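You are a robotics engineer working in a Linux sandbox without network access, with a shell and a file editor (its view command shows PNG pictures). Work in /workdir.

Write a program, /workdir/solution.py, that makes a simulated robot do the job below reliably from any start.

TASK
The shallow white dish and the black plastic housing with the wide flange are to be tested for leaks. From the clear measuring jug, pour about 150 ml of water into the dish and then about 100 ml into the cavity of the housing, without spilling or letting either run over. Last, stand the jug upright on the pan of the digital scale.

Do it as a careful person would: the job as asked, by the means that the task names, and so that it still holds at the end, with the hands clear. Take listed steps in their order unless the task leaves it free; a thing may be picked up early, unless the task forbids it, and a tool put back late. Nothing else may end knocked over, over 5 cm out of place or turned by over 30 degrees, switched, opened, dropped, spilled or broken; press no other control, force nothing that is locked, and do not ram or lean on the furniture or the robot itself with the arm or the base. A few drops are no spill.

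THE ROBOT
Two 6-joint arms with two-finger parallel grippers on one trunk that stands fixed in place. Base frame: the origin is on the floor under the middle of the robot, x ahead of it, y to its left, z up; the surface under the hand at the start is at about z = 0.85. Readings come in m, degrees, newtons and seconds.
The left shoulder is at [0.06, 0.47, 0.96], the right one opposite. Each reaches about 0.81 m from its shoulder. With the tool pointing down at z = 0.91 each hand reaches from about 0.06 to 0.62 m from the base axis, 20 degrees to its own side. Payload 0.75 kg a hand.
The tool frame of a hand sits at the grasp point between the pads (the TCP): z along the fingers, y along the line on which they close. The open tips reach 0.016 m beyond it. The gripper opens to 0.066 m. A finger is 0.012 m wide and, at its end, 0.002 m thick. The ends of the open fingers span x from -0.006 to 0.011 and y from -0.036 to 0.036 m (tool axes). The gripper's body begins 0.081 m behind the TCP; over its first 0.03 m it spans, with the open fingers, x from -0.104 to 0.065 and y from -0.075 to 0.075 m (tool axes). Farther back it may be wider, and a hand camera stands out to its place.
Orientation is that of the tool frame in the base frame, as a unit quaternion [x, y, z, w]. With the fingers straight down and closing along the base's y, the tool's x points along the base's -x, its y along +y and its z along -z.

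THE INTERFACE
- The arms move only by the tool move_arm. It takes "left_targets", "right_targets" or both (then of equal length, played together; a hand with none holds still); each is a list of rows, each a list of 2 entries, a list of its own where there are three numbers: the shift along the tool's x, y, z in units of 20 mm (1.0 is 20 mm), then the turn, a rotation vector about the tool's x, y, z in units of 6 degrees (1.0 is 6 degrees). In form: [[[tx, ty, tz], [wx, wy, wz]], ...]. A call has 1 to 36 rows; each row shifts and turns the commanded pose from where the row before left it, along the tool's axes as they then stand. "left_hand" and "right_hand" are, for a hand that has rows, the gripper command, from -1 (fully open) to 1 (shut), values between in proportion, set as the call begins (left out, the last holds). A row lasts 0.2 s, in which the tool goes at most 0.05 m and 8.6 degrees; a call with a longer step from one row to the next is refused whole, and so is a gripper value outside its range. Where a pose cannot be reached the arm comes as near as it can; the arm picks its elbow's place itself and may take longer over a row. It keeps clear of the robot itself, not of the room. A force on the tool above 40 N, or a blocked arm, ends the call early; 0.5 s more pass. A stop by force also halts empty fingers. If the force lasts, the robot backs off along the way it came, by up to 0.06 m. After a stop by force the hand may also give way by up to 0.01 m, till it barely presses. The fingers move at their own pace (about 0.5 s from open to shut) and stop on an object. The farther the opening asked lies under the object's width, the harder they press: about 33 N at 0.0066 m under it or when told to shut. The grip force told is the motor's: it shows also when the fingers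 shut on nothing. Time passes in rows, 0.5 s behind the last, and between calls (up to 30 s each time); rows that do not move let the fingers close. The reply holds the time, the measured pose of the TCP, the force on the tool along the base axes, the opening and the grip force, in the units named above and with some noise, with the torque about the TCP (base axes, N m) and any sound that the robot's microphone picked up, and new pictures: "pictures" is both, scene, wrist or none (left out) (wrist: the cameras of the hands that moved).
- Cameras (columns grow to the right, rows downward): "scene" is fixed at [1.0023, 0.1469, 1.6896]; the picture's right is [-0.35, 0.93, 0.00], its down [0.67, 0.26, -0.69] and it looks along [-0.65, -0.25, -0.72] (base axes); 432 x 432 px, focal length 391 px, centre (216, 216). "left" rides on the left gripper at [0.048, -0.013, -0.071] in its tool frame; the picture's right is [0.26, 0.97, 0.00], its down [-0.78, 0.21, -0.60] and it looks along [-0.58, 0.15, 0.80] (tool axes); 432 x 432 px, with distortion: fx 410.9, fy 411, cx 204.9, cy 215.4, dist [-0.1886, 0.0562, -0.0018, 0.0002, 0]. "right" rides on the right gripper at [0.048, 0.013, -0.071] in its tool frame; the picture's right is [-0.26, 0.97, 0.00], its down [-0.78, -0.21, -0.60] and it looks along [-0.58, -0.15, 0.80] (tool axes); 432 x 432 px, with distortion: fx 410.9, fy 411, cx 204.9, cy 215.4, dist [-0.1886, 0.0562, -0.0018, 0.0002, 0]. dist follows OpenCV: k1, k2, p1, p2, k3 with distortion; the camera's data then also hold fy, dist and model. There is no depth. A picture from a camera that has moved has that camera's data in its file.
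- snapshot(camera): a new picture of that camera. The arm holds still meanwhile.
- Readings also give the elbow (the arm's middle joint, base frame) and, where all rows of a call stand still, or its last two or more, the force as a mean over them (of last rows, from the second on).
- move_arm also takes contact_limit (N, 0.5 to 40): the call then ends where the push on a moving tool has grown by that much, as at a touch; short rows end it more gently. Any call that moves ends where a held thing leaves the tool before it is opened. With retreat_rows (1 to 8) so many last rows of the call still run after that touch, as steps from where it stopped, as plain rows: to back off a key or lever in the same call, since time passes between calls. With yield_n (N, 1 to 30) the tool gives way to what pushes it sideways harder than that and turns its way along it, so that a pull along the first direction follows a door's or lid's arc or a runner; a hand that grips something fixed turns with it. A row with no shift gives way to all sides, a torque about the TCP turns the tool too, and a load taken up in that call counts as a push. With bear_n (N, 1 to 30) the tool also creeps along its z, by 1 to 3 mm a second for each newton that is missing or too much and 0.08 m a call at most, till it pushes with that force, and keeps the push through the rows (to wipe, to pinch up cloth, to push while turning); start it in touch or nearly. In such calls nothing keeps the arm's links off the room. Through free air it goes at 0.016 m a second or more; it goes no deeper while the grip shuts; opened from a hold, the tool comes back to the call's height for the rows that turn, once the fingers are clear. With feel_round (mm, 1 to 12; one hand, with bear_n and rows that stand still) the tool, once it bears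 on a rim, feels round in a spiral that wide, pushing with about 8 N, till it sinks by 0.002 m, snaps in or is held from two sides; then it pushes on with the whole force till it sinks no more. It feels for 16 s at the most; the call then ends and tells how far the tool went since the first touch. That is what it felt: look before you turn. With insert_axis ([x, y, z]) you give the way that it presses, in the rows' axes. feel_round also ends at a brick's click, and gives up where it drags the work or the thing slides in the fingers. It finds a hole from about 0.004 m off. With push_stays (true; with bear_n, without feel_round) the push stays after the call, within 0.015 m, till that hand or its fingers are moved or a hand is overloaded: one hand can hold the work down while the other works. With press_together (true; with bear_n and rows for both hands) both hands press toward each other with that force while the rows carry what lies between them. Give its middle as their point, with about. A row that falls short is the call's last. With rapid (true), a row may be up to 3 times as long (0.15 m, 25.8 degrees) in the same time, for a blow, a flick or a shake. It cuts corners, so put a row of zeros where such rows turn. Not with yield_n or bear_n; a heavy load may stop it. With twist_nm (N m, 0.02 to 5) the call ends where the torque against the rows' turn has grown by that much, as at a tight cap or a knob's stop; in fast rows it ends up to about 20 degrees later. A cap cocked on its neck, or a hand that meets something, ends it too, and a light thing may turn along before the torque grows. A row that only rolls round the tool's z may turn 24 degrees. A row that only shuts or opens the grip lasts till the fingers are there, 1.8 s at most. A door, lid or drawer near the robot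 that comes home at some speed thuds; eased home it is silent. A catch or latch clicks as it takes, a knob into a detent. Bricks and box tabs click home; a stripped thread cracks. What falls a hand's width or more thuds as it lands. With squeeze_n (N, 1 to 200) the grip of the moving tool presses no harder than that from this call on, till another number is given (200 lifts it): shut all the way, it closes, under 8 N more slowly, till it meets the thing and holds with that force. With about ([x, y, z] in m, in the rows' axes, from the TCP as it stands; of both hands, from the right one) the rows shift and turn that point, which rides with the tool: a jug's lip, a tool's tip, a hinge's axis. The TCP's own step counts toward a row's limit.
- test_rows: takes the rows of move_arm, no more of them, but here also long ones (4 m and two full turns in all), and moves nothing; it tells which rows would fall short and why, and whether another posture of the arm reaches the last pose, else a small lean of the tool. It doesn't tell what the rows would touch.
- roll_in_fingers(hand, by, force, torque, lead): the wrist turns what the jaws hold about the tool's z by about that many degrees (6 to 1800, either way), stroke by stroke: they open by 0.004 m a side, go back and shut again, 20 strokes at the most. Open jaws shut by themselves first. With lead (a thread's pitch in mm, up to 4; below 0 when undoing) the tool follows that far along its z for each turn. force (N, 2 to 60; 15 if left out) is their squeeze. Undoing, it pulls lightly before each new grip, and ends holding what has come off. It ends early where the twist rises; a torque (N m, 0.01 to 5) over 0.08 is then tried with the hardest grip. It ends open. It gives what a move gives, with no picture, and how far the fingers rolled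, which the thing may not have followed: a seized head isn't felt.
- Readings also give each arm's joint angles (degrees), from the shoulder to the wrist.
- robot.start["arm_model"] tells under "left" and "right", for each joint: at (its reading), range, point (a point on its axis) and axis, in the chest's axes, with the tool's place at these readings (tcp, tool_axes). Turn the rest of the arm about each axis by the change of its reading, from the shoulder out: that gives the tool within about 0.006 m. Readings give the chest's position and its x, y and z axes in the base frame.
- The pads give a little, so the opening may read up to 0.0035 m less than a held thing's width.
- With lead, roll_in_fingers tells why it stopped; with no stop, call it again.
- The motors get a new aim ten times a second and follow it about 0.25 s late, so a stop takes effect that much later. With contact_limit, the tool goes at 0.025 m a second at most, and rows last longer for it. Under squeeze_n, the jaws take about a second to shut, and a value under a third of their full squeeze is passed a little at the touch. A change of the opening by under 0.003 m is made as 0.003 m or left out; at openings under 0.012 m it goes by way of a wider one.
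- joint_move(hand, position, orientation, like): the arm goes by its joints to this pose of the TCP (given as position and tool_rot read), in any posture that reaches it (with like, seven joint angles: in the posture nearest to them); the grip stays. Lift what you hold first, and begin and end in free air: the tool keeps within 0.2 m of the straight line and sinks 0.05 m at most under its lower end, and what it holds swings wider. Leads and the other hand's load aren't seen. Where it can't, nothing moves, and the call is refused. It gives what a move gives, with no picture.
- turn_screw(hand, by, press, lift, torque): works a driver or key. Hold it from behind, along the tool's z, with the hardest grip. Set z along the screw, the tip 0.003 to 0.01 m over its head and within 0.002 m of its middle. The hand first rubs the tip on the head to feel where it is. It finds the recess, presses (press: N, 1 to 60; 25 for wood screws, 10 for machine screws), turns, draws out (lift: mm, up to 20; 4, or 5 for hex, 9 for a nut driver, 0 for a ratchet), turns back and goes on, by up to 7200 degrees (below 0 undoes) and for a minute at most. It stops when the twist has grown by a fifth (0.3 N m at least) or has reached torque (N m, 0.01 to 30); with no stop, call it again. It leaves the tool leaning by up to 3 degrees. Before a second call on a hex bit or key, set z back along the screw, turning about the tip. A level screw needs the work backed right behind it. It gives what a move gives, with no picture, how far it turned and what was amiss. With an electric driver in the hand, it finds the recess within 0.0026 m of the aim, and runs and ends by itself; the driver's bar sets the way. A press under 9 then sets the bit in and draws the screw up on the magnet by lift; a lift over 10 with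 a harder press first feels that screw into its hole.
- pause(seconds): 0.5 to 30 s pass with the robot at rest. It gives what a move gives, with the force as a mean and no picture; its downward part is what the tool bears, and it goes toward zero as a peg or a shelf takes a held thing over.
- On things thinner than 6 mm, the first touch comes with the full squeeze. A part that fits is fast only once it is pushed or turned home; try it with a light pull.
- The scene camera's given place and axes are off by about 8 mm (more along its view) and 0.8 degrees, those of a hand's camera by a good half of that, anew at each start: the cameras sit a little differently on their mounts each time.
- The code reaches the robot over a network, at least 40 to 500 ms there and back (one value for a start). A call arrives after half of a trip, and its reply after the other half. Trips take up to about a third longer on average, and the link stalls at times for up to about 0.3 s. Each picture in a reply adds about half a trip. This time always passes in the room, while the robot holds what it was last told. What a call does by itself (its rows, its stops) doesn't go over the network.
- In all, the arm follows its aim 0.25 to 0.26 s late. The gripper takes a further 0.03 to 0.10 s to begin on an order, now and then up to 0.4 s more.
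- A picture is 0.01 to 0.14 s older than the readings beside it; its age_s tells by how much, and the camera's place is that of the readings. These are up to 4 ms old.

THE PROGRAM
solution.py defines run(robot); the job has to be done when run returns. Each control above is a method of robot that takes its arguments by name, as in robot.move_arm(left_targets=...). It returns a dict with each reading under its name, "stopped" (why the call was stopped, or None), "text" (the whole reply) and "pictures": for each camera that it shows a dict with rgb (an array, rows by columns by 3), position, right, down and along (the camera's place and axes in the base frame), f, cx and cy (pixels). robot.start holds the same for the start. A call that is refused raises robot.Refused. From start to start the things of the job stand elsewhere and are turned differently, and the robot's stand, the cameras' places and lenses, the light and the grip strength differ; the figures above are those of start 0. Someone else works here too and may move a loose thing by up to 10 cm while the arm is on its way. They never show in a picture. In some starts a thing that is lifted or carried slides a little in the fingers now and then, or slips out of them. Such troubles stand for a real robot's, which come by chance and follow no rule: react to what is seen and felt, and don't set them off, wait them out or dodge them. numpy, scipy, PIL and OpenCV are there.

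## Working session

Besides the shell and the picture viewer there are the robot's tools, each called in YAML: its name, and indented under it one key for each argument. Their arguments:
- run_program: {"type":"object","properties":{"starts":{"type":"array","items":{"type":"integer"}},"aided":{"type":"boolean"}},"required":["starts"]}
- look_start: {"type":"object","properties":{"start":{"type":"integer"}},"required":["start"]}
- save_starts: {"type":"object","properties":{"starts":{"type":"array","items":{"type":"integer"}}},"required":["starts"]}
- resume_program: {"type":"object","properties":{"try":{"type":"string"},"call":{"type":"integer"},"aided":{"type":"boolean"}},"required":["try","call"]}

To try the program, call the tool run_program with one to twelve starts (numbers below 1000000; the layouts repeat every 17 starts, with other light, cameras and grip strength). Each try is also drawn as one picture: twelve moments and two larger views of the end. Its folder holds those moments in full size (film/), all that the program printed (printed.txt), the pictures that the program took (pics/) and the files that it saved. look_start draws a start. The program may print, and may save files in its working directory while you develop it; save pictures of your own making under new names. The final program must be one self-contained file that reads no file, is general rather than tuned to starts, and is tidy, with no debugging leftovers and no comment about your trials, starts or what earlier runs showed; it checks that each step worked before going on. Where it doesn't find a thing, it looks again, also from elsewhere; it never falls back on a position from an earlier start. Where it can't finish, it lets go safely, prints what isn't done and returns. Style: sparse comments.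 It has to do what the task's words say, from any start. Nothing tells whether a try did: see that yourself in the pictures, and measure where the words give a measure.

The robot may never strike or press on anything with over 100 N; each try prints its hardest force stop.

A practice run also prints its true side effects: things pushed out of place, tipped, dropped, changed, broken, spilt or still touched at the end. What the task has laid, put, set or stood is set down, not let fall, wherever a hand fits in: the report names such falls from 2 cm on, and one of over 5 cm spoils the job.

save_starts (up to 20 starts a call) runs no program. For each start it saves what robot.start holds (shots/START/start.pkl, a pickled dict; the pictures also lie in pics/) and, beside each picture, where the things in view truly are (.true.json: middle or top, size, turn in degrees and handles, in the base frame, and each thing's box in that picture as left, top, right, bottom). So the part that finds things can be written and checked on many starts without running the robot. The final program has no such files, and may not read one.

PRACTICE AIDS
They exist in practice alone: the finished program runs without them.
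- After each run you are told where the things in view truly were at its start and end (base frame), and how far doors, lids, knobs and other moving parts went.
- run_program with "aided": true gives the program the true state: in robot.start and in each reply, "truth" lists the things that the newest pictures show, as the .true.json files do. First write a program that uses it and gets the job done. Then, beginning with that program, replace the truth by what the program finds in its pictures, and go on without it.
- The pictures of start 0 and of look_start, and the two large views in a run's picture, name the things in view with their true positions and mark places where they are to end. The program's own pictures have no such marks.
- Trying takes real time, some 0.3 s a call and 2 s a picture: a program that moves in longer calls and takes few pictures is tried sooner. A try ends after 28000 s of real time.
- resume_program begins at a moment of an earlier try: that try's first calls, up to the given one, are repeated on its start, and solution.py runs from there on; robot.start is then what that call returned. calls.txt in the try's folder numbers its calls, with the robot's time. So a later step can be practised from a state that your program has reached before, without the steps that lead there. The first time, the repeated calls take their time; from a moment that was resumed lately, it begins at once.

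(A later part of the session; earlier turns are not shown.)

run_program:
  starts: [20,22,23,24,25,26,27,28,29,31,32,33]
  aided: true

```text
start 20: the program ran to its end; ended at 1036 s after 494 calls; force stops 0; side effects: none; picture: runs/014_start20/film.png
truly, at the start (base frame, m): measuring jug middle [0.356, -0.384, 0.922], turned -155.0 degrees; weighing dish middle [0.553, -0.141, 0.861], turned -81.0 degrees; plastic housing middle [0.41, 0.171, 0.9], turned -22.0 degrees; digital scale pan top [0.325, -0.13, 0.868], turned 0.0 degrees; digital scale tare button middle [0.38, -0.234, 0.869], slid to -0.0 (shut 0.0, open 0.002); digital scale middle [0.325, -0.148, 0.859], turned 0.0 degrees
truly, at the end (base frame, m): measuring jug middle [0.339, -0.124, 0.94], turned 42.0 degrees; weighing dish middle [0.553, -0.141, 0.861], turned -81.0 degrees; plastic housing middle [0.41, 0.171, 0.9], turned -22.0 degrees; digital scale pan top [0.325, -0.13, 0.868], turned 0.0 degrees; digital scale tare button middle [0.38, -0.234, 0.869], slid to -0.0 (shut 0.0, open 0.002); digital scale middle [0.325, -0.148, 0.859], turned 0.0 degrees
truly, parts that move: digital scale tare button slides from 0 (shut) to 2 (open) mm: -0 at the start, -0 to -0 on the way, -0 at the end; last chain link turns from -4 (shut) to 46 (open) degrees: -0 at the start, -0 to -0 on the way, -0 at the end; twelfth chain link turns from -4 (shut) to 46 (open) degrees: -0 at the start, -0 to -0 on the way, -0 at the end; first chain link turns from -4 (shut) to 46 (open) degrees: 1.5 at the start, 1.5 to 1.5 on the way, 1.5 at the end; eleventh chain link turns from -4 (shut) to 46 (open) degrees: -0 at the start, -0 to -0 on the way, -0 at the end; ninth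 chain link turns from -4 (shut) to 46 (open) degrees: 0 at the start, 0 to 0 on the way, 0 at the end; second chain link turns from -4 (shut) to 46 (open) degrees: -1.7 at the start, -1.7 to -1.7 on the way, -1.7 at the end; eighth chain link turns from -4 (shut) to 46 (open) degrees: 0 at the start, 0 to 0 on the way, 0 at the end
dish: 148 ml
housing: 97 ml
again: the jug does not stand on the pan
again: the jug does not stand on the pan
again: the jug does not stand on the pan
again: the jug does not stand on the pan
Not done (the jug is out of reach): standing the jug on the scale

start 22: the program ran to its end; ended at 1147 s after 637 calls; force stops 0; side effects: jug is still touched; picture: runs/014_start22/film.png
truly, at the start (base frame, m): measuring jug middle [0.364, -0.319, 0.922], turned -81.0 degrees; weighing dish middle [0.57, -0.125, 0.861], turned -18.0 degrees; plastic housing middle [0.37, 0.298, 0.9], turned -46.0 degrees; digital scale pan top [0.325, -0.029, 0.868], turned 0.0 degrees; digital scale tare button middle [0.38, -0.133, 0.869], slid to -0.0 (shut 0.0, open 0.002); digital scale middle [0.325, -0.047, 0.859], turned 0.0 degrees
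truly, at the end (base frame, m): measuring jug middle [0.127, 0.002, 0.905], turned 62.0 degrees; weighing dish middle [0.57, -0.125, 0.861], turned -18.0 degrees; plastic housing middle [0.37, 0.298, 0.9], turned -46.0 degrees; digital scale pan top [0.325, -0.029, 0.868], turned 0.0 degrees; digital scale tare button middle [0.38, -0.133, 0.869], slid to -0.0 (shut 0.0, open 0.002)
truly, parts that move: digital scale tare button slides from 0 (shut) to 2 (open) mm: -0 at the start, -0 to -0 on the way, -0 at the end; gauge button slides from 0 (shut) to 4 (open) mm: -0 at the start, -0 to -0 on the way, -0 at the end; last chain link turns from -4 (shut) to 46 (open) degrees: -0 at the start, -0 to -0 on the way, -0 at the end; twelfth chain link turns from -4 (shut) to 46 (open) degrees: -0 at the start, -0 to -0 on the way, -0 at the end; eleventh chain link turns from -4 (shut) to 46 (open) degrees: -0 at the start, -0 to -0 on the way, -0 at the end; first chain link turns from -4 (shut) to 46 (open) degrees: 1.5 at the start, 1.5 to 1.5 on the way, 1.5 at the end; eighth chain link turns from -4 (shut) to 46 (open) degrees: 0 at the start, 0 to 0 on the way, 0 at the end; second chain link turns from -4 (shut) to 46 (open) degrees: -1.7 at the start, -1.7 to -1.7 on the way, -1.7 at the end
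dish: 145 ml
Not done (too many attempts): pouring into the housing, standing the jug on the scale

start 23: the program ran to its end; ended at 1705 s after 969 calls; force stops 0; side effects: jug is still touched; picture: runs/014_start23/film.png
truly, at the start (base frame, m): measuring jug middle [0.382, -0.427, 0.922], turned -87.0 degrees; weighing dish middle [0.563, -0.099, 0.861], turned 170.0 degrees; plastic housing middle [0.355, 0.13, 0.9], turned -85.0 degrees; digital scale pan top [0.325, -0.093, 0.868], turned 0.0 degrees; digital scale tare button middle [0.38, -0.197, 0.869], slid to -0.0 (shut 0.0, open 0.002); digital scale middle [0.325, -0.111, 0.859], turned 0.0 degrees
truly, at the end (base frame, m): measuring jug middle [0.115, -0.007, 0.905], turned 63.0 degrees; weighing dish middle [0.563, -0.099, 0.861], turned 170.0 degrees; plastic housing middle [0.354, 0.13, 0.9], turned -84.0 degrees; digital scale pan top [0.325, -0.093, 0.868], turned 0.0 degrees; digital scale tare button middle [0.38, -0.197, 0.869], slid to -0.0 (shut 0.0, open 0.002); digital scale middle [0.325, -0.111, 0.859], turned 0.0 degrees
truly, parts that move: digital scale tare button slides from 0 (shut) to 2 (open) mm: -0 at the start, -0 to -0 on the way, -0 at the end; gauge button slides from 0 (shut) to 4 (open) mm: -0 at the start, -0 to -0 on the way, -0 at the end; left stake button slides from 0 (shut) to 4 (open) mm: -0 at the start, -0 to -0 on the way, -0 at the end; read button slides from 0 (shut) to 4 (open) mm: -0 at the start, -0 to -0 on the way, -0 at the end; clamp switch turns from 0 (shut) to 60 (open) degrees: 0 at the start, 0 to 0 on the way, 0 at the end; count button slides from 0 (shut) to 4 (open) mm: -0 at the start, -0 to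 -0 on the way, -0 at the end; twelfth chain link turns from -4 (shut) to 46 (open) degrees: -0 at the start, -0 to -0 on the way, -0 at the end; last chain link turns from -4 (shut) to 46 (open) degrees: -0 at the start, -0 to -0 on the way, -0 at the end
again: the right arm was stopped (stopped in row 8 (right hand): the held thing left the tool; the commanded pose is now the measured one)
dish: 155 ml
again: the lip could not be brought over the housing
again: the water level could not be read
Not done (too many attempts): pouring into the housing, standing the jug on the scale

start 24: the program ran to its end; ended at 975 s after 494 calls; force stops 10, the hardest at 40 N; side effects: none; picture: runs/014_start24/film.png
truly, at the start (base frame, m): measuring jug middle [0.504, -0.264, 0.922], turned -73.0 degrees; weighing dish middle [0.561, -0.034, 0.861], turned -90.0 degrees; plastic housing middle [0.504, 0.206, 0.9], turned 0.0 degrees; digital scale pan top [0.375, -0.021, 0.868], turned 0.0 degrees; digital scale tare button middle [0.43, -0.125, 0.869], slid to -0.0 (shut 0.0, open 0.002); digital scale middle [0.375, -0.039, 0.859], turned 0.0 degrees
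truly, at the end (base frame, m): measuring jug middle [0.37, -0.026, 0.94], turned -87.0 degrees; weighing dish middle [0.561, -0.034, 0.861], turned -90.0 degrees; plastic housing middle [0.504, 0.206, 0.9], turned 0.0 degrees; digital scale pan top [0.375, -0.021, 0.868], turned 0.0 degrees; round part middle [0.399, 0.691, 0.884], turned -150.0 degrees; digital scale tare button middle [0.43, -0.125, 0.869], slid to -0.0 (shut 0.0, open 0.002)
truly, parts that move: digital scale tare button slides from 0 (shut) to 2 (open) mm: -0 at the start, -0 to -0 on the way, -0 at the end; last chain link turns from -4 (shut) to 46 (open) degrees: -0 at the start, -0 to -0 on the way, -0 at the end; twelfth chain link turns from -4 (shut) to 46 (open) degrees: -0 at the start, -0 to -0 on the way, -0 at the end; eleventh chain link turns from -4 (shut) to 46 (open) degrees: -0 at the start, -0 to -0 on the way, -0 at the end; tenth chain link turns from -4 (shut) to 46 (open) degrees: 0 at the start, 0 to 0 on the way, 0 at the end; ninth chain link turns from -4 (shut) to 46 (open) degrees: 0 at the start, 0 to 0 on the way, 0 at the end; first chain link turns from -4 (shut) to 46 (open) degrees: 1.5 at the start, 1.5 to 1.5 on the way, 1.5 at the end; eighth chain link turns from -4 (shut) to 46 (open) degrees: 0 at the start, 0 to 0 on the way, 0 at the end
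again: the right arm was stopped (stopped in row 3 (right hand): the force on the tool passed its limit at 40 N (the readings are from after the stop); the commanded pose is now the measured one)
again: the right arm was stopped (stopped in row 3 (right hand): the force on the tool passed its limit at 40 N (the readings are from after the stop); the commanded pose is now the measured one)
again: the right arm was stopped (stopped in row 3 (right hand): the force on the tool passed its limit at 40 N (the readings are from after the stop); the commanded pose is now the measured one)
again: the right arm was stopped (stopped in row 3 (right hand): the force on the tool passed its limit at 40 N (the readings are from after the stop); the commanded pose is now the measured one)
again: the right arm was stopped (stopped in row 3 (right hand): the force on the tool passed its limit at 40 N (the readings are from after the stop); the commanded pose is now the measured one)
again: the right arm was stopped (stopped in row 3 (right hand): the force on the tool passed its limit at 40 N (the readings are from after the stop); the commanded pose is now the measured one)
again: the right arm was stopped (stopped in row 3 (right hand): the force on the tool passed its limit at 40 N (the readings are from after the stop); the commanded pose is now the measured one)
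again: the right arm was stopped (stopped in row 4 (right hand): the force on the tool passed its limit at 40 N (the readings are from after the stop); the commanded pose is now the measured one)
again: the right arm was stopped (stopped in row 3 (right hand): the force on the tool passed its limit at 40 N (the readings are from after the stop); the commanded pose is now the measured one)
again: the right arm was stopped (stopped in row 3 (right hand): the force on the tool passed its limit at 40 N (the readings are from after the stop); the commanded pose is now the measured one)
again: the water level could not be read
again: the water level could not be read
again: the water level could not be read
dish: 178 ml
housing: 94 ml
Done.

start 25: the program ran to its end; ended at 640 s after 306 calls; force stops 0; side effects: none; picture: runs/014_start25/film.png
truly, at the start (base frame, m): measuring jug middle [0.405, -0.527, 0.922], turned -102.0 degrees; weighing dish middle [0.567, -0.241, 0.861], turned 148.0 degrees; plastic housing middle [0.37, 0.179, 0.9], turned -98.0 degrees; digital scale pan top [0.325, -0.187, 0.868], turned 0.0 degrees; digital scale tare button middle [0.38, -0.291, 0.869], slid to -0.0 (shut 0.0, open 0.002); digital scale middle [0.325, -0.205, 0.859], turned 0.0 degrees; round part middle [0.349, 0.641, 0.884], turned -150.0 degrees; round part middle [0.516, 0.641, 0.884], turned -160.0 degrees; infeed tray middle [0.43, 0.723, 0.862], turned -90.0 degrees; round part middle [0.349, 0.808, 0.884], turned -135.0 degrees
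truly, at the end (base frame, m): measuring jug middle [0.332, -0.179, 0.94], turned 35.0 degrees; weighing dish middle [0.567, -0.241, 0.861], turned 148.0 degrees; plastic housing middle [0.37, 0.179, 0.9], turned -98.0 degrees; digital scale pan top [0.325, -0.187, 0.868], turned 0.0 degrees; round part middle [0.349, 0.641, 0.884], turned -150.0 degrees; digital scale middle [0.325, -0.205, 0.859], turned 0.0 degrees; round part middle [0.516, 0.641, 0.884], turned -160.0 degrees
truly, parts that move: digital scale tare button slides from 0 (shut) to 2 (open) mm: -0 at the start, -0 to -0 on the way, -0 at the end; gauge button slides from 0 (shut) to 4 (open) mm: -0 at the start, -0 to -0 on the way, -0 at the end; left stake button slides from 0 (shut) to 4 (open) mm: -0 at the start, -0 to -0 on the way, -0 at the end; read button slides from 0 (shut) to 4 (open) mm: -0 at the start, -0 to -0 on the way, -0 at the end; clamp switch turns from 0 (shut) to 60 (open) degrees: 0 at the start, 0 to 0 on the way, 0 at the end; last chain link turns from -4 (shut) to 46 (open) degrees: -0 at the start, -0 to -0 on the way, -0 at the end; first chain link turns from -4 (shut) to 46 (open) degrees: 1.5 at the start, 1.5 to 1.5 on the way, 1.5 at the end; second chain link turns from -4 (shut) to 46 (open) degrees: -1.7 at the start, -1.7 to -1.7 on the way, -1.7 at the end
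dish: 155 ml
housing: 98 ml
Done.

start 26: the program ran to its end; ended at 123 s after 53 calls; force stops 1, the hardest at 40 N; side effects: jug tipped; jug is still touched; picture: runs/014_start26/film.png
truly, at the start (base frame, m): measuring jug middle [0.388, -0.292, 0.922], turned 6.0 degrees; weighing dish middle [0.596, -0.081, 0.861], turned -100.0 degrees; plastic housing middle [0.346, 0.32, 0.9], turned -118.0 degrees; digital scale pan top [0.325, -0.048, 0.868], turned 0.0 degrees; digital scale tare button middle [0.38, -0.152, 0.869], slid to -0.0 (shut 0.0, open 0.002); digital scale middle [0.325, -0.066, 0.859], turned 0.0 degrees
truly, at the end (base frame, m): measuring jug middle [0.632, -0.19, 0.944], turned -39.0 degrees; weighing dish middle [0.596, -0.08, 0.861], turned -100.0 degrees; plastic housing middle [0.346, 0.32, 0.9], turned -118.0 degrees; digital scale pan top [0.325, -0.048, 0.868], turned 0.0 degrees; last chain link middle [0.774, -0.195, 0.861], turned to -0.0 degrees (shut -4.0, open 46.0); twelfth chain link middle [0.774, -0.165, 0.861], turned to -0.0 degrees (shut -4.0, open 46.0); eleventh chain link middle [0.774, -0.135, 0.861], turned to -0.0 degrees (shut -4.0, open 46.0); tenth chain link middle [0.774, -0.105, 0.861], turned to 0.0 degrees (shut -4.0, open 46.0); first chain link middle [0.774, -0.015, 0.933], turned to 1.5 degrees (shut -4.0, open 46.0); second chain link middle [0.774, 0.015, 0.933], turned to -1.7 degrees (shut -4.0, open 46.0); digital scale tare button middle [0.38, -0.152, 0.869], slid to -0.0 (shut 0.0, open 0.002); third chain link middle [0.774, 0.041, 0.923], turned to 44.4 degrees (shut -4.0, open 46.0); swing clamp middle [0.902, -0.244, 1.079], turned to 0.0 degrees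 (shut 0.0, open 90.0); slide carriage middle [0.909, -0.136, 0.937], slid to -0.0 (shut 0.0, open 0.308); fourth chain link middle [0.774, 0.051, 0.897], turned to 45.6 degrees (shut -4.0, open 46.0); fifth chain link middle [0.774, 0.041, 0.872], turned to 45.6 degrees (shut -4.0, open 46.0)
truly, parts that move: digital scale tare button slides from 0 (shut) to 2 (open) mm: -0 at the start, -0 to -0 on the way, -0 at the end; last chain link turns from -4 (shut) to 46 (open) degrees: -0 at the start, -0 to -0 on the way, -0 at the end; twelfth chain link turns from -4 (shut) to 46 (open) degrees: -0 at the start, -0 to -0 on the way, -0 at the end; eleventh chain link turns from -4 (shut) to 46 (open) degrees: -0 at the start, -0 to -0 on the way, -0 at the end; tenth chain link turns from -4 (shut) to 46 (open) degrees: 0 at the start, 0 to 0 on the way, 0 at the end; ninth chain link turns from -4 (shut) to 46 (open) degrees: 0 at the start, 0 to 0 on the way, 0 at the end; first chain link turns from -4 (shut) to 46 (open) degrees: 1.5 at the start, 1.5 to 1.5 on the way, 1.5 at the end; second chain link turns from -4 (shut) to 46 (open) degrees: -1.7 at the start, -1.7 to -1.7 on the way, -1.7 at the end
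again: the right arm was stopped (out of reach)
again: the right arm was stopped (out of reach)
again: the right arm was stopped (out of reach)
again: the right arm was stopped (out of reach)
again: the right arm was stopped (stopped in row 3 (right hand): the arm was blocked; the commanded pose is now the measured one)
again: the right arm was stopped (out of reach)
again: the right arm was stopped (out of reach)
again: the right arm was stopped (out of reach)
again: the right arm was stopped (out of reach)
again: the right arm was stopped (out of reach)
again: the right arm was stopped (out of reach)
again: the right arm was stopped (out of reach)
again: the right arm was stopped (out of reach)
again: the right arm was stopped (out of reach)
while letting go: the right arm was stopped (out of reach)
while letting go: the right arm was stopped (stopped in row 3 (right hand): the force on the tool passed its limit at 40 N (the readings are from after the stop); the commanded pose is now the measured one)
Not done (too many attempts): pouring into the dish, pouring into the housing, standing the jug on the scale

start 27: the program ran to its end; ended at 285 s after 123 calls; force stops 15, the hardest at 40 N; side effects: spilled 6 ml or g; jug is still touched; something was spilt; picture: runs/014_start27/film.png
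truly, at the start (base frame, m): measuring jug middle [0.376, -0.451, 0.922], turned -44.0 degrees; weighing dish middle [0.62, -0.129, 0.861], turned -49.0 degrees; plastic housing middle [0.362, 0.223, 0.9], turned 168.0 degrees; digital scale pan top [0.325, -0.13, 0.868], turned 0.0 degrees; digital scale middle [0.325, -0.148, 0.859], turned 0.0 degrees; digital scale tare button middle [0.38, -0.234, 0.869], slid to -0.0 (shut 0.0, open 0.002); round part middle [0.349, 0.691, 0.884], turned -150.0 degrees; round part middle [0.516, 0.691, 0.884], turned -160.0 degrees; infeed tray middle [0.43, 0.773, 0.862], turned -90.0 degrees
truly, at the end (base frame, m): measuring jug middle [0.093, 0.012, 0.905], turned 129.0 degrees; weighing dish middle [0.62, -0.129, 0.861], turned -49.0 degrees; plastic housing middle [0.362, 0.223, 0.9], turned 168.0 degrees; digital scale pan top [0.325, -0.13, 0.868], turned 0.0 degrees; digital scale tare button middle [0.38, -0.234, 0.869], slid to -0.0 (shut 0.0, open 0.002); round part middle [0.349, 0.691, 0.884], turned -150.0 degrees; digital scale middle [0.325, -0.148, 0.859], turned 0.0 degrees; round part middle [0.516, 0.691, 0.884], turned -160.0 degrees
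truly, parts that move: digital scale tare button slides from 0 (shut) to 2 (open) mm: -0 at the start, -0 to -0 on the way, -0 at the end; gauge button slides from 0 (shut) to 4 (open) mm: -0 at the start, -0 to -0 on the way, -0 at the end; read button slides from 0 (shut) to 4 (open) mm: -0 at the start, -0 to -0 on the way, -0 at the end; clamp switch turns from 0 (shut) to 60 (open) degrees: 0 at the start, 0 to 0 on the way, 0 at the end; last chain link turns from -4 (shut) to 46 (open) degrees: -0 at the start, -0 to -0 on the way, -0 at the end; twelfth chain link turns from -4 (shut) to 46 (open) degrees: -0 at the start, -0 to -0 on the way, -0 at the end; count button slides from 0 (shut) to 4 (open) mm: -0 at the start, -0 to -0 on the way, -0 at the end; first chain link turns from -4 (shut) to 46 (open) degrees: 1.5 at the start, 1.5 to 1.5 on the way, 1.5 at the end
se is now the measured one)
again: the right arm was stopped (stopped in row 4 (right hand): the force on the tool passed its limit at 40 N (the readings are from after the stop); the commanded pose is now the measured one)
again: the right arm was stopped (stopped in row 2 (right hand): the force on the tool passed its limit at 40 N (the readings are from after the stop); the commanded pose is now the measured one)
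again: the right arm was stopped (stopped in row 3 (right hand): the force on the tool passed its limit at 40 N (the readings are from after the stop); the commanded pose is now the measured one)
again: the right arm was stopped (stopped in row 3 (right hand): the force on the tool passed its limit at 40 N (the readings are from after the stop); the commanded pose is now the measured one)
again: the right arm was stopped (stopped in row 3 (right hand): the force on the tool passed its limit at 40 N (the readings are from after the stop); the commanded pose is now the measured one)
again: the right arm was stopped (stopped in row 3 (right hand): the force on the tool passed its limit at 40 N (the readings are from after the stop); the commanded pose is now the measured one)
again: the right arm was stopped (stopped in row 3 (right hand): the force on the tool passed its limit at 40 N (the readings are from after the stop); the commanded pose is now the measured one)
again: the right arm was stopped (stopped in row 3 (right hand): the force on the tool passed its limit at 40 N (the readings are from after the stop); the commanded pose is now the measured one)
again: the right arm was stopped (stopped in row 3 (right hand): the force on the tool passed its limit at 40 N (the readings are from after the stop); the commanded pose is now the measured one)
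again: the right arm was stopped (stopped in row 3 (right hand): the force on the tool passed its limit at 40 N (the readings are from after the stop); the commanded pose is now the measured one)
again: the right arm was stopped (stopped in row 3 (right hand): the force on the tool passed its limit at 40 N (the readings are from after the stop); the commanded pose is now the measured one)
while letting go: the right arm was stopped (stopped in row 3 (right hand): the force on the tool passed its limit at 40 N (the readings are from after the stop); the commanded pose is now the measured one)
Not done (too many attempts): pouring into the dish, pouring into the housing, standing the jug on the scale

start 28: the program ran to its end; ended at 93 s after 50 calls; force stops 5, the hardest at 40 N; side effects: weigh dish was pushed out of place; picture: runs/014_start28/film.png
truly, at the start (base frame, m): measuring jug middle [0.417, -0.421, 0.922], turned -114.0 degrees; weighing dish middle [0.562, -0.151, 0.861], turned 89.0 degrees; plastic housing middle [0.458, 0.076, 0.9], turned -175.0 degrees; digital scale pan top [0.325, -0.13, 0.868], turned 0.0 degrees; digital scale tare button middle [0.38, -0.234, 0.869], slid to -0.0 (shut 0.0, open 0.002); digital scale middle [0.325, -0.148, 0.859], turned 0.0 degrees; round part middle [0.349, 0.641, 0.884], turned -150.0 degrees; round part middle [0.515, 0.641, 0.884], turned -160.0 degrees; infeed tray middle [0.43, 0.723, 0.862], turned -90.0 degrees; round part middle [0.349, 0.808, 0.884], turned -135.0 degrees
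truly, at the end (base frame, m): measuring jug middle [0.531, -0.317, 0.922], turned 8.0 degrees; weighing dish middle [0.503, -0.126, 0.861], turned 79.0 degrees; plastic housing middle [0.458, 0.076, 0.9], turned -175.0 degrees; digital scale pan top [0.325, -0.13, 0.868], turned 0.0 degrees; digital scale tare button middle [0.38, -0.234, 0.869], slid to -0.0 (shut 0.0, open 0.002); round part middle [0.349, 0.641, 0.884], turned -150.0 degrees; digital scale middle [0.325, -0.148, 0.859], turned 0.0 degrees; round part middle [0.515, 0.641, 0.884], turned -160.0 degrees; infeed tray middle [0.43, 0.723, 0.862], turned -90.0 degrees
truly, parts that move: digital scale tare button slides from 0 (shut) to 2 (open) mm: -0 at the start, -0 to -0 on the way, -0 at the end; last chain link turns from -4 (shut) to 46 (open) degrees: -0 at the start, -0 to -0 on the way, -0 at the end; twelfth chain link turns from -4 (shut) to 46 (open) degrees: -0 at the start, -0 to -0 on the way, -0 at the end; eleventh chain link turns from -4 (shut) to 46 (open) degrees: -0 at the start, -0 to -0 on the way, -0 at the end; first chain link turns from -4 (shut) to 46 (open) degrees: 1.5 at the start, 1.5 to 1.6 on the way, 1.6 at the end; second chain link turns from -4 (shut) to 46 (open) degrees: -1.7 at the start, -1.9 to -1.7 on the way, -1.9 at the end; third chain link turns from -4 (shut) to 46 (open) degrees: 44.4 at the start, 44.4 to 44.5 on the way, 44.5 at the end; fourth chain link turns from -4 (shut) to 46 (open) degrees: 45.6 at the start, 45.6 to 45.6 on the way, 45.6 at the end
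again: the right arm was stopped (stopped in row 2 (right hand): the force on the tool passed its limit at 40 N (the readings are from after the stop); the commanded pose is now the measured one)
again: the right arm was stopped (stopped in row 3 (right hand): the force on the tool passed its limit at 40 N (the readings are from after the stop); the commanded pose is now the measured one)
again: the right arm was stopped (stopped in row 3 (right hand): the force on the tool passed its limit at 40 N (the readings are from after the stop); the commanded pose is now the measured one)
again: the right arm was stopped (out of reach)
again: the right arm was stopped (out of reach)
again: the right arm was stopped (out of reach)
again: the right arm was stopped (out of reach)
again: the right arm was stopped (out of reach)
again: the right arm was stopped (out of reach)
again: the right arm was stopped (out of reach)
again: the right arm was stopped (out of reach)
again: the right arm was stopped (out of reach)
again: the right arm was stopped (out of reach)
again: the right arm was stopped (out of reach)
while letting go: the right arm was stopped (out of reach)
while letting go: the right arm was stopped (stopped in row 3 (right hand): the force on the tool passed its limit at 40 N (the readings are from after the stop); the commanded pose is now the measured one)
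while letting go: the right arm was stopped (out of reach)
Not done (too many attempts): pouring into the dish, pouring into the housing, standing the jug on the scale

start 29: the program ran to its end; ended at 1699 s after 799 calls; force stops 0; side effects: jug is still touched; picture: runs/014_start29/film.png
truly, at the start (base frame, m): measuring jug middle [0.43, -0.274, 0.922], turned -148.0 degrees; weighing dish middle [0.511, -0.027, 0.861], turned -90.0 degrees; plastic housing middle [0.397, 0.226, 0.9], turned 156.0 degrees; digital scale pan top [0.325, -0.014, 0.868], turned 0.0 degrees; digital scale middle [0.325, -0.032, 0.859], turned 0.0 degrees; digital scale tare button middle [0.38, -0.118, 0.869], slid to -0.0 (shut 0.0, open 0.002)
truly, at the end (base frame, m): measuring jug middle [0.117, -0.001, 0.905], turned 57.0 degrees; weighing dish middle [0.511, -0.027, 0.861], turned -90.0 degrees; plastic housing middle [0.397, 0.225, 0.9], turned 157.0 degrees; digital scale pan top [0.325, -0.014, 0.868], turned 0.0 degrees; digital scale tare button middle [0.38, -0.118, 0.869], slid to -0.0 (shut 0.0, open 0.002)
truly, parts that move: digital scale tare button slides from 0 (shut) to 2 (open) mm: -0 at the start, -0 to -0 on the way, -0 at the end; first chain link turns from -4 (shut) to 46 (open) degrees: 1.5 at the start, 1.5 to 1.5 on the way, 1.5 at the end; second chain link turns from -4 (shut) to 46 (open) degrees: -1.7 at the start, -1.7 to -1.7 on the way, -1.7 at the end; eleventh chain link turns from -4 (shut) to 46 (open) degrees: -0 at the start, -0 to -0 on the way, -0 at the end; tenth chain link turns from -4 (shut) to 46 (open) degrees: 0 at the start, 0 to 0 on the way, 0 at the end; twelfth chain link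 turns from -4 (shut) to 46 (open) degrees: -0 at the start, -0 to -0 on the way, -0 at the end; ninth chain link turns from -4 (shut) to 46 (open) degrees: 0 at the start, 0 to 0 on the way, 0 at the end; last chain link turns from -4 (shut) to 46 (open) degrees: -0 at the start, -0 to -0 on the way, -0 at the end
dish: 144 ml
Not done (too many attempts): pouring into the housing, standing the jug on the scale

start 31: the program ran to its end; ended at 438 s after 231 calls; force stops 0; side effects: none; picture: runs/014_start31/film.png
truly, at the start (base frame, m): measuring jug middle [0.38, -0.4, 0.922], turned -72.0 degrees; weighing dish middle [0.638, -0.21, 0.861], turned 119.0 degrees; plastic housing middle [0.366, 0.224, 0.9], turned -58.0 degrees; digital scale pan top [0.325, -0.138, 0.868], turned 0.0 degrees; digital scale tare button middle [0.38, -0.242, 0.869], slid to -0.0 (shut 0.0, open 0.002); digital scale middle [0.325, -0.156, 0.859], turned 0.0 degrees; round part middle [0.349, 0.591, 0.884], turned -150.0 degrees; round part middle [0.515, 0.591, 0.884], turned -160.0 degrees; infeed tray middle [0.43, 0.673, 0.862], turned -90.0 degrees; round part middle [0.349, 0.758, 0.884], turned -135.0 degrees
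truly, at the end (base frame, m): measuring jug middle [0.342, -0.126, 0.94], turned 18.0 degrees; weighing dish middle [0.638, -0.21, 0.861], turned 119.0 degrees; plastic housing middle [0.366, 0.224, 0.9], turned -58.0 degrees; digital scale pan top [0.325, -0.138, 0.868], turned 0.0 degrees; round part middle [0.349, 0.591, 0.884], turned -150.0 degrees; digital scale middle [0.325, -0.156, 0.859], turned 0.0 degrees; digital scale tare button middle [0.38, -0.242, 0.869], slid to -0.0 (shut 0.0, open 0.002); round part middle [0.515, 0.591, 0.884], turned -160.0 degrees; infeed tray middle [0.43, 0.673, 0.862], turned -90.0 degrees; round part middle [0.349, 0.758, 0.884], turned -135.0 degrees
truly, parts that move: digital scale tare button slides from 0 (shut) to 2 (open) mm: -0 at the start, -0 to -0 on the way, -0 at the end; last chain link turns from -4 (shut) to 46 (open) degrees: -0 at the start, -0 to -0 on the way, -0 at the end; twelfth chain link turns from -4 (shut) to 46 (open) degrees: -0 at the start, -0 to -0 on the way, -0 at the end; eleventh chain link turns from -4 (shut) to 46 (open) degrees: -0 at the start, -0 to -0 on the way, -0 at the end; tenth chain link turns from -4 (shut) to 46 (open) degrees: 0 at the start, 0 to 0 on the way, 0 at the end; first chain link turns from -4 (shut) to 46 (open) degrees: 1.5 at the start, 1.5 to 1.5 on the way, 1.5 at the end; second chain link turns from -4 (shut) to 46 (open) degrees: -1.7 at the start, -1.7 to -1.7 on the way, -1.7 at the end; third chain link turns from -4 (shut) to 46 (open) degrees: 44.4 at the start, 44.4 to 44.4 on the way, 44.4 at the end
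dish: 144 ml
housing: 93 ml
Done.

start 32: the program ran to its end; ended at 180 s after 102 calls; force stops 4, the hardest at 40 N; side effects: spilled 6 ml or g; jug is still touched; something was spilt; picture: runs/014_start32/film.png
truly, at the start (base frame, m): measuring jug middle [0.399, -0.28, 0.922], turned -156.0 degrees; weighing dish middle [0.581, -0.032, 0.861], turned 179.0 degrees; plastic housing middle [0.358, 0.301, 0.9], turned 36.0 degrees; digital scale pan top [0.325, 0.043, 0.868], turned 0.0 degrees; digital scale middle [0.325, 0.025, 0.859], turned 0.0 degrees; digital scale tare button middle [0.38, -0.061, 0.869], slid to -0.0 (shut 0.0, open 0.002)
truly, at the end (base frame, m): measuring jug middle [0.11, -0.008, 0.905], turned -149.0 degrees; weighing dish middle [0.585, -0.034, 0.861], turned 179.0 degrees; plastic housing middle [0.358, 0.301, 0.9], turned 36.0 degrees; digital scale pan top [0.325, 0.043, 0.868], turned 0.0 degrees
truly, parts that move: digital scale tare button slides from 0 (shut) to 2 (open) mm: -0 at the start, -0 to -0 on the way, -0 at the end; last chain link turns from -4 (shut) to 46 (open) degrees: -0 at the start, -0 to -0 on the way, -0 at the end; twelfth chain link turns from -4 (shut) to 46 (open) degrees: -0 at the start, -0 to -0 on the way, -0 at the end; eleventh chain link turns from -4 (shut) to 46 (open) degrees: -0 at the start, -0 to -0 on the way, -0 at the end; tenth chain link turns from -4 (shut) to 46 (open) degrees: 0 at the start, 0 to 0 on the way, 0 at the end; first chain link turns from -4 (shut) to 46 (open) degrees: 1.5 at the start, 1.5 to 1.5 on the way, 1.5 at the end; ninth chain link turns from -4 (shut) to 46 (open) degrees: 0 at the start, 0 to 0 on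 the way, 0 at the end; eighth chain link turns from -4 (shut) to 46 (open) degrees: 0 at the start, 0 to 0 on the way, 0 at the end
again: the right arm was stopped (stopped in row 2 (right hand): the force on the tool passed its limit at 40 N (the readings are from after the stop); the commanded pose is now the measured one)
again: the right arm was stopped (stopped in row 3 (right hand): the force on the tool passed its limit at 40 N (the readings are from after the stop); the commanded pose is now the measured one)
again: the right arm was stopped (stopped in row 3 (right hand): the force on the tool passed its limit at 40 N (the readings are from after the stop); the commanded pose is now the measured one)
again: the right arm was stopped (stopped in row 3 (right hand): the force on the tool passed its limit at 40 N (the readings are from after the stop); the commanded pose is now the measured one)
Not done (the place is out of reach): pouring into the dish, pouring into the housing, standing the jug on the scale

start 33: the program ran to its end; ended at 596 s after 277 calls; force stops 0; side effects: none; picture: runs/014_start33/film.png
truly, at the start (base frame, m): measuring jug middle [0.385, -0.459, 0.922], turned 113.0 degrees; weighing dish middle [0.585, -0.2, 0.861], turned -179.0 degrees; plastic housing middle [0.435, 0.08, 0.9], turned -24.0 degrees; digital scale pan top [0.325, -0.124, 0.868], turned 0.0 degrees; digital scale tare button middle [0.38, -0.228, 0.869], slid to -0.0 (shut 0.0, open 0.002); digital scale middle [0.325, -0.142, 0.859], turned 0.0 degrees; round part middle [0.349, 0.641, 0.884], turned -150.0 degrees; round part middle [0.515, 0.641, 0.884], turned -160.0 degrees; infeed tray middle [0.43, 0.723, 0.862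], turned -90.0 degrees; round part middle [0.349, 0.808, 0.884], turned -135.0 degrees
truly, at the end (base frame, m): measuring jug middle [0.343, -0.108, 0.94], turned 8.0 degrees; weighing dish middle [0.585, -0.2, 0.861], turned -179.0 degrees; plastic housing middle [0.435, 0.08, 0.9], turned -24.0 degrees; digital scale pan top [0.325, -0.124, 0.868], turned 0.0 degrees; digital scale tare button middle [0.38, -0.228, 0.869], slid to -0.0 (shut 0.0, open 0.002); digital scale middle [0.325, -0.142, 0.859], turned 0.0 degrees
truly, parts that move: digital scale tare button slides from 0 (shut) to 2 (open) mm: -0 at the start, -0 to -0 on the way, -0 at the end; last chain link turns from -4 (shut) to 46 (open) degrees: -0 at the start, -0 to -0 on the way, -0 at the end; twelfth chain link turns from -4 (shut) to 46 (open) degrees: -0 at the start, -0 to -0 on the way, -0 at the end; eleventh chain link turns from -4 (shut) to 46 (open) degrees: -0 at the start, -0 to -0 on the way, -0 at the end; tenth chain link turns from -4 (shut) to 46 (open) degrees: 0 at the start, 0 to 0 on the way, 0 at the end; ninth chain link turns from -4 (shut) to 46 (open) degrees: 0 at the start, 0 to 0 on the way, 0 at the end; first chain link turns from -4 (shut) to 46 (open) degrees: 1.5 at the start, 1.5 to 1.5 on the way, 1.5 at the end; second chain link turns from -4 (shut) to 46 (open) degrees: -1.7 at the start, -1.7 to -1.7 on the way, -1.7 at the end
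dish: 157 ml
housing: 95 ml
Done.
```

```bash
cd /workdir; for s in 24 26 27 28 32; do echo "== $s"; grep -v "   search\|   water\|   down\|^right\|^left\|^chest" runs/014_start$s/dbg.txt | cut -c1-200 | grep -m1 -B4 -A1 "STOPPED\|FAILED"; done
```

```text
== 24
 33  60.8 scene_drift None
 40  71.2 pick ('right', 57, 35) read tilt 3.8 w 0.0078 | true tilt 4 rot [  0.5   0.1 -13.2] liperr [21.8 -5.6 13.1] footerr [10.1  3.9 12.4] scale [ 1.  -5.1] dish [-1.1 -2.8] housing [-4.6 -4.2]
 49  89.0 measure V=310.2 read tilt 4.9 w 0.0075 | true tilt 5 rot [2.1 0.6 2. ] liperr [ 8.   1.6 17.3] footerr [10.7 -5.9 16.6] grip [-14.3   8.6  -0. ] [ -0.8  -4.7 -16.9]
 53  98.9 check_places [-1.1 -2.8] read tilt 48.8 w 0.0077 | true tilt 49 rot [-1.4 -0.2  1.4] liperr [  6.6 -16.5   3.3] footerr [  7.7 -15.    3.7]
 56 104.7 STOPPED stopped in row 3 (right hand): the force on the tool passed its limit at 40 N (the readings are from
 56 104.7 pour FAILED the right arm was stopped (stopped in row 3 (right hand): the force on the tool passed its
== 26
 18  50.9 scene_drift [-7.3 -4.8  0. ]
 24  62.1 pick ('right', -35, 24) read tilt 2.8 w 0.0029 | true tilt 3 rot [ 0.7  1.  -0.6] liperr [ 0.2 -1.  -5.3] footerr [-2.4 -0.4 -6.3] scale [-1.5  3.5] dish [-3.4  7.9] housing [-5.8  9.9]
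 33  83.6 measure V=320.0 read tilt 10.5 w 0.0027 | true tilt 10 rot [ 0.4  1.5 -1.8] liperr [13.7  1.6  3.9] footerr [11.3  4.4  1.6] grip [0.6 0.9 0. ] [ 8.3 -6.1 -0.6]
 37  95.6 check_places [-3.4  7.9] read tilt 47.6 w 0.0027 | true tilt 47 rot [-0.8  0.7 -2.6] liperr [-0.5 -2.2 -1.1] footerr [-4.8 -5.  -3. ]
 38  99.4 pour FAILED the right arm was stopped (out of reach)
 42 105.4 STOPPED stopped in row 3 (right hand): the arm was blocked; the commanded pose is now the measured one
== 27
 23  49.3 measure V=301.9 read tilt 7.6 w 0.0074 | true tilt 9 rot [-2.6  1.3 -4.8] liperr [10.5 -8.3 13.4] footerr [ 8.6  4.6 13. ] grip [-0.8  0.6  0. ] [-6.1 -5.3 -1.3]
 27  59.8 check_places [9.5 1.9] read tilt 49.0 w 0.0072 | true tilt 50 rot [-2.5 -1.  -1.9] liperr [  3.  -21.1  15.6] footerr [  9.5 -15.2  18. ]
 33  77.0   TOP read tilt 63.2 w 0.0072 | true tilt 64 rot [-5.9 -0.2 -1.7] liperr [  2.8 -26.7  16.1] footerr [ 16.4 -16.5  17.1] mouth ahead/left [-16.4  17.6] lipz 118 q [ 19.1  57.5  37.4  85.9  9
 34  79.7 pour course 310 onset 54.8 tilt 62.8
 37  89.1 STOPPED stopped in row 2 (right hand): the force on the tool passed its limit at 40 N (the readings are from
 37  89.1 measure FAILED the right arm was stopped (stopped in row 2 (right hand): the force on the tool passed its
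== 28
  5  10.8 scene_drift [-29.3 -12.9   0. ]
 11  20.4 pick ('right', -35, 0) read tilt 2.9 w 0.0028 | true tilt 3 rot [ 2.8  4.4 -9.7] liperr [10.  -4.6  9.4] footerr [9.7 7.8 4.2] scale [8. 3.] dish [8.4 7.3] housing [7.4 6.2]
 20  40.2 measure V=310.8 read tilt 1.6 w 0.0028 | true tilt 3 rot [0.4 1.8 3.3] liperr [-10.5   1.5   2.7] footerr [-7.2  7.5  0.6] grip [ 5.7 10.4 -0. ] [ -0.4   2.  -12.1]
 24  53.7 check_places [8.4 7.3] read tilt 48.2 w 0.0028 | true tilt 47 rot [-1.2  1.3  2.8] liperr [ 0.3 -0.9 -1.7] footerr [-0.5 -0.2 -5.2]
 29  60.4 STOPPED stopped in row 3 (right hand): the force on the tool passed its limit at 40 N (the readings are from
 30  61.8 STOPPED stopped in row 2 (right hand): the force on the tool passed its limit at 40 N (the readings are from
== 32
 48  79.7 measure V=326.0 read tilt 3.0 w 0.0078 | true tilt 4 rot [-1.6  1.1  1.1] liperr [ 8.5 -5.7 18.3] footerr [10.6 -2.4 17. ] grip [-9.7  6.4  0. ] [ -2.6  -1.6 -11.8]
 52  89.1 check_places [ 7.2 -5.2] read tilt 47.8 w 0.0078 | true tilt 48 rot [-5.   0.1  2.4] liperr [  2.9 -20.2  10.4] footerr [ 10.4 -14.3  10.2]
 59 103.2   TOP read tilt 61.8 w 0.0078 | true tilt 62 rot [-2.9  0.   3. ] liperr [  7.2 -18.7   7.6] footerr [  9.9 -16.5   7.7] mouth ahead/left [-13.3  18.3] lipz 113 q [ 28.6  58.4  40.3  92.1  8
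 60 105.6 pour course 310 onset 53.7 tilt 61.3
 63 114.0 STOPPED stopped in row 2 (right hand): the force on the tool passed its limit at 40 N (the readings are from
 63 114.0 measure FAILED the right arm was stopped (stopped in row 2 (right hand): the force on the tool passed its
```

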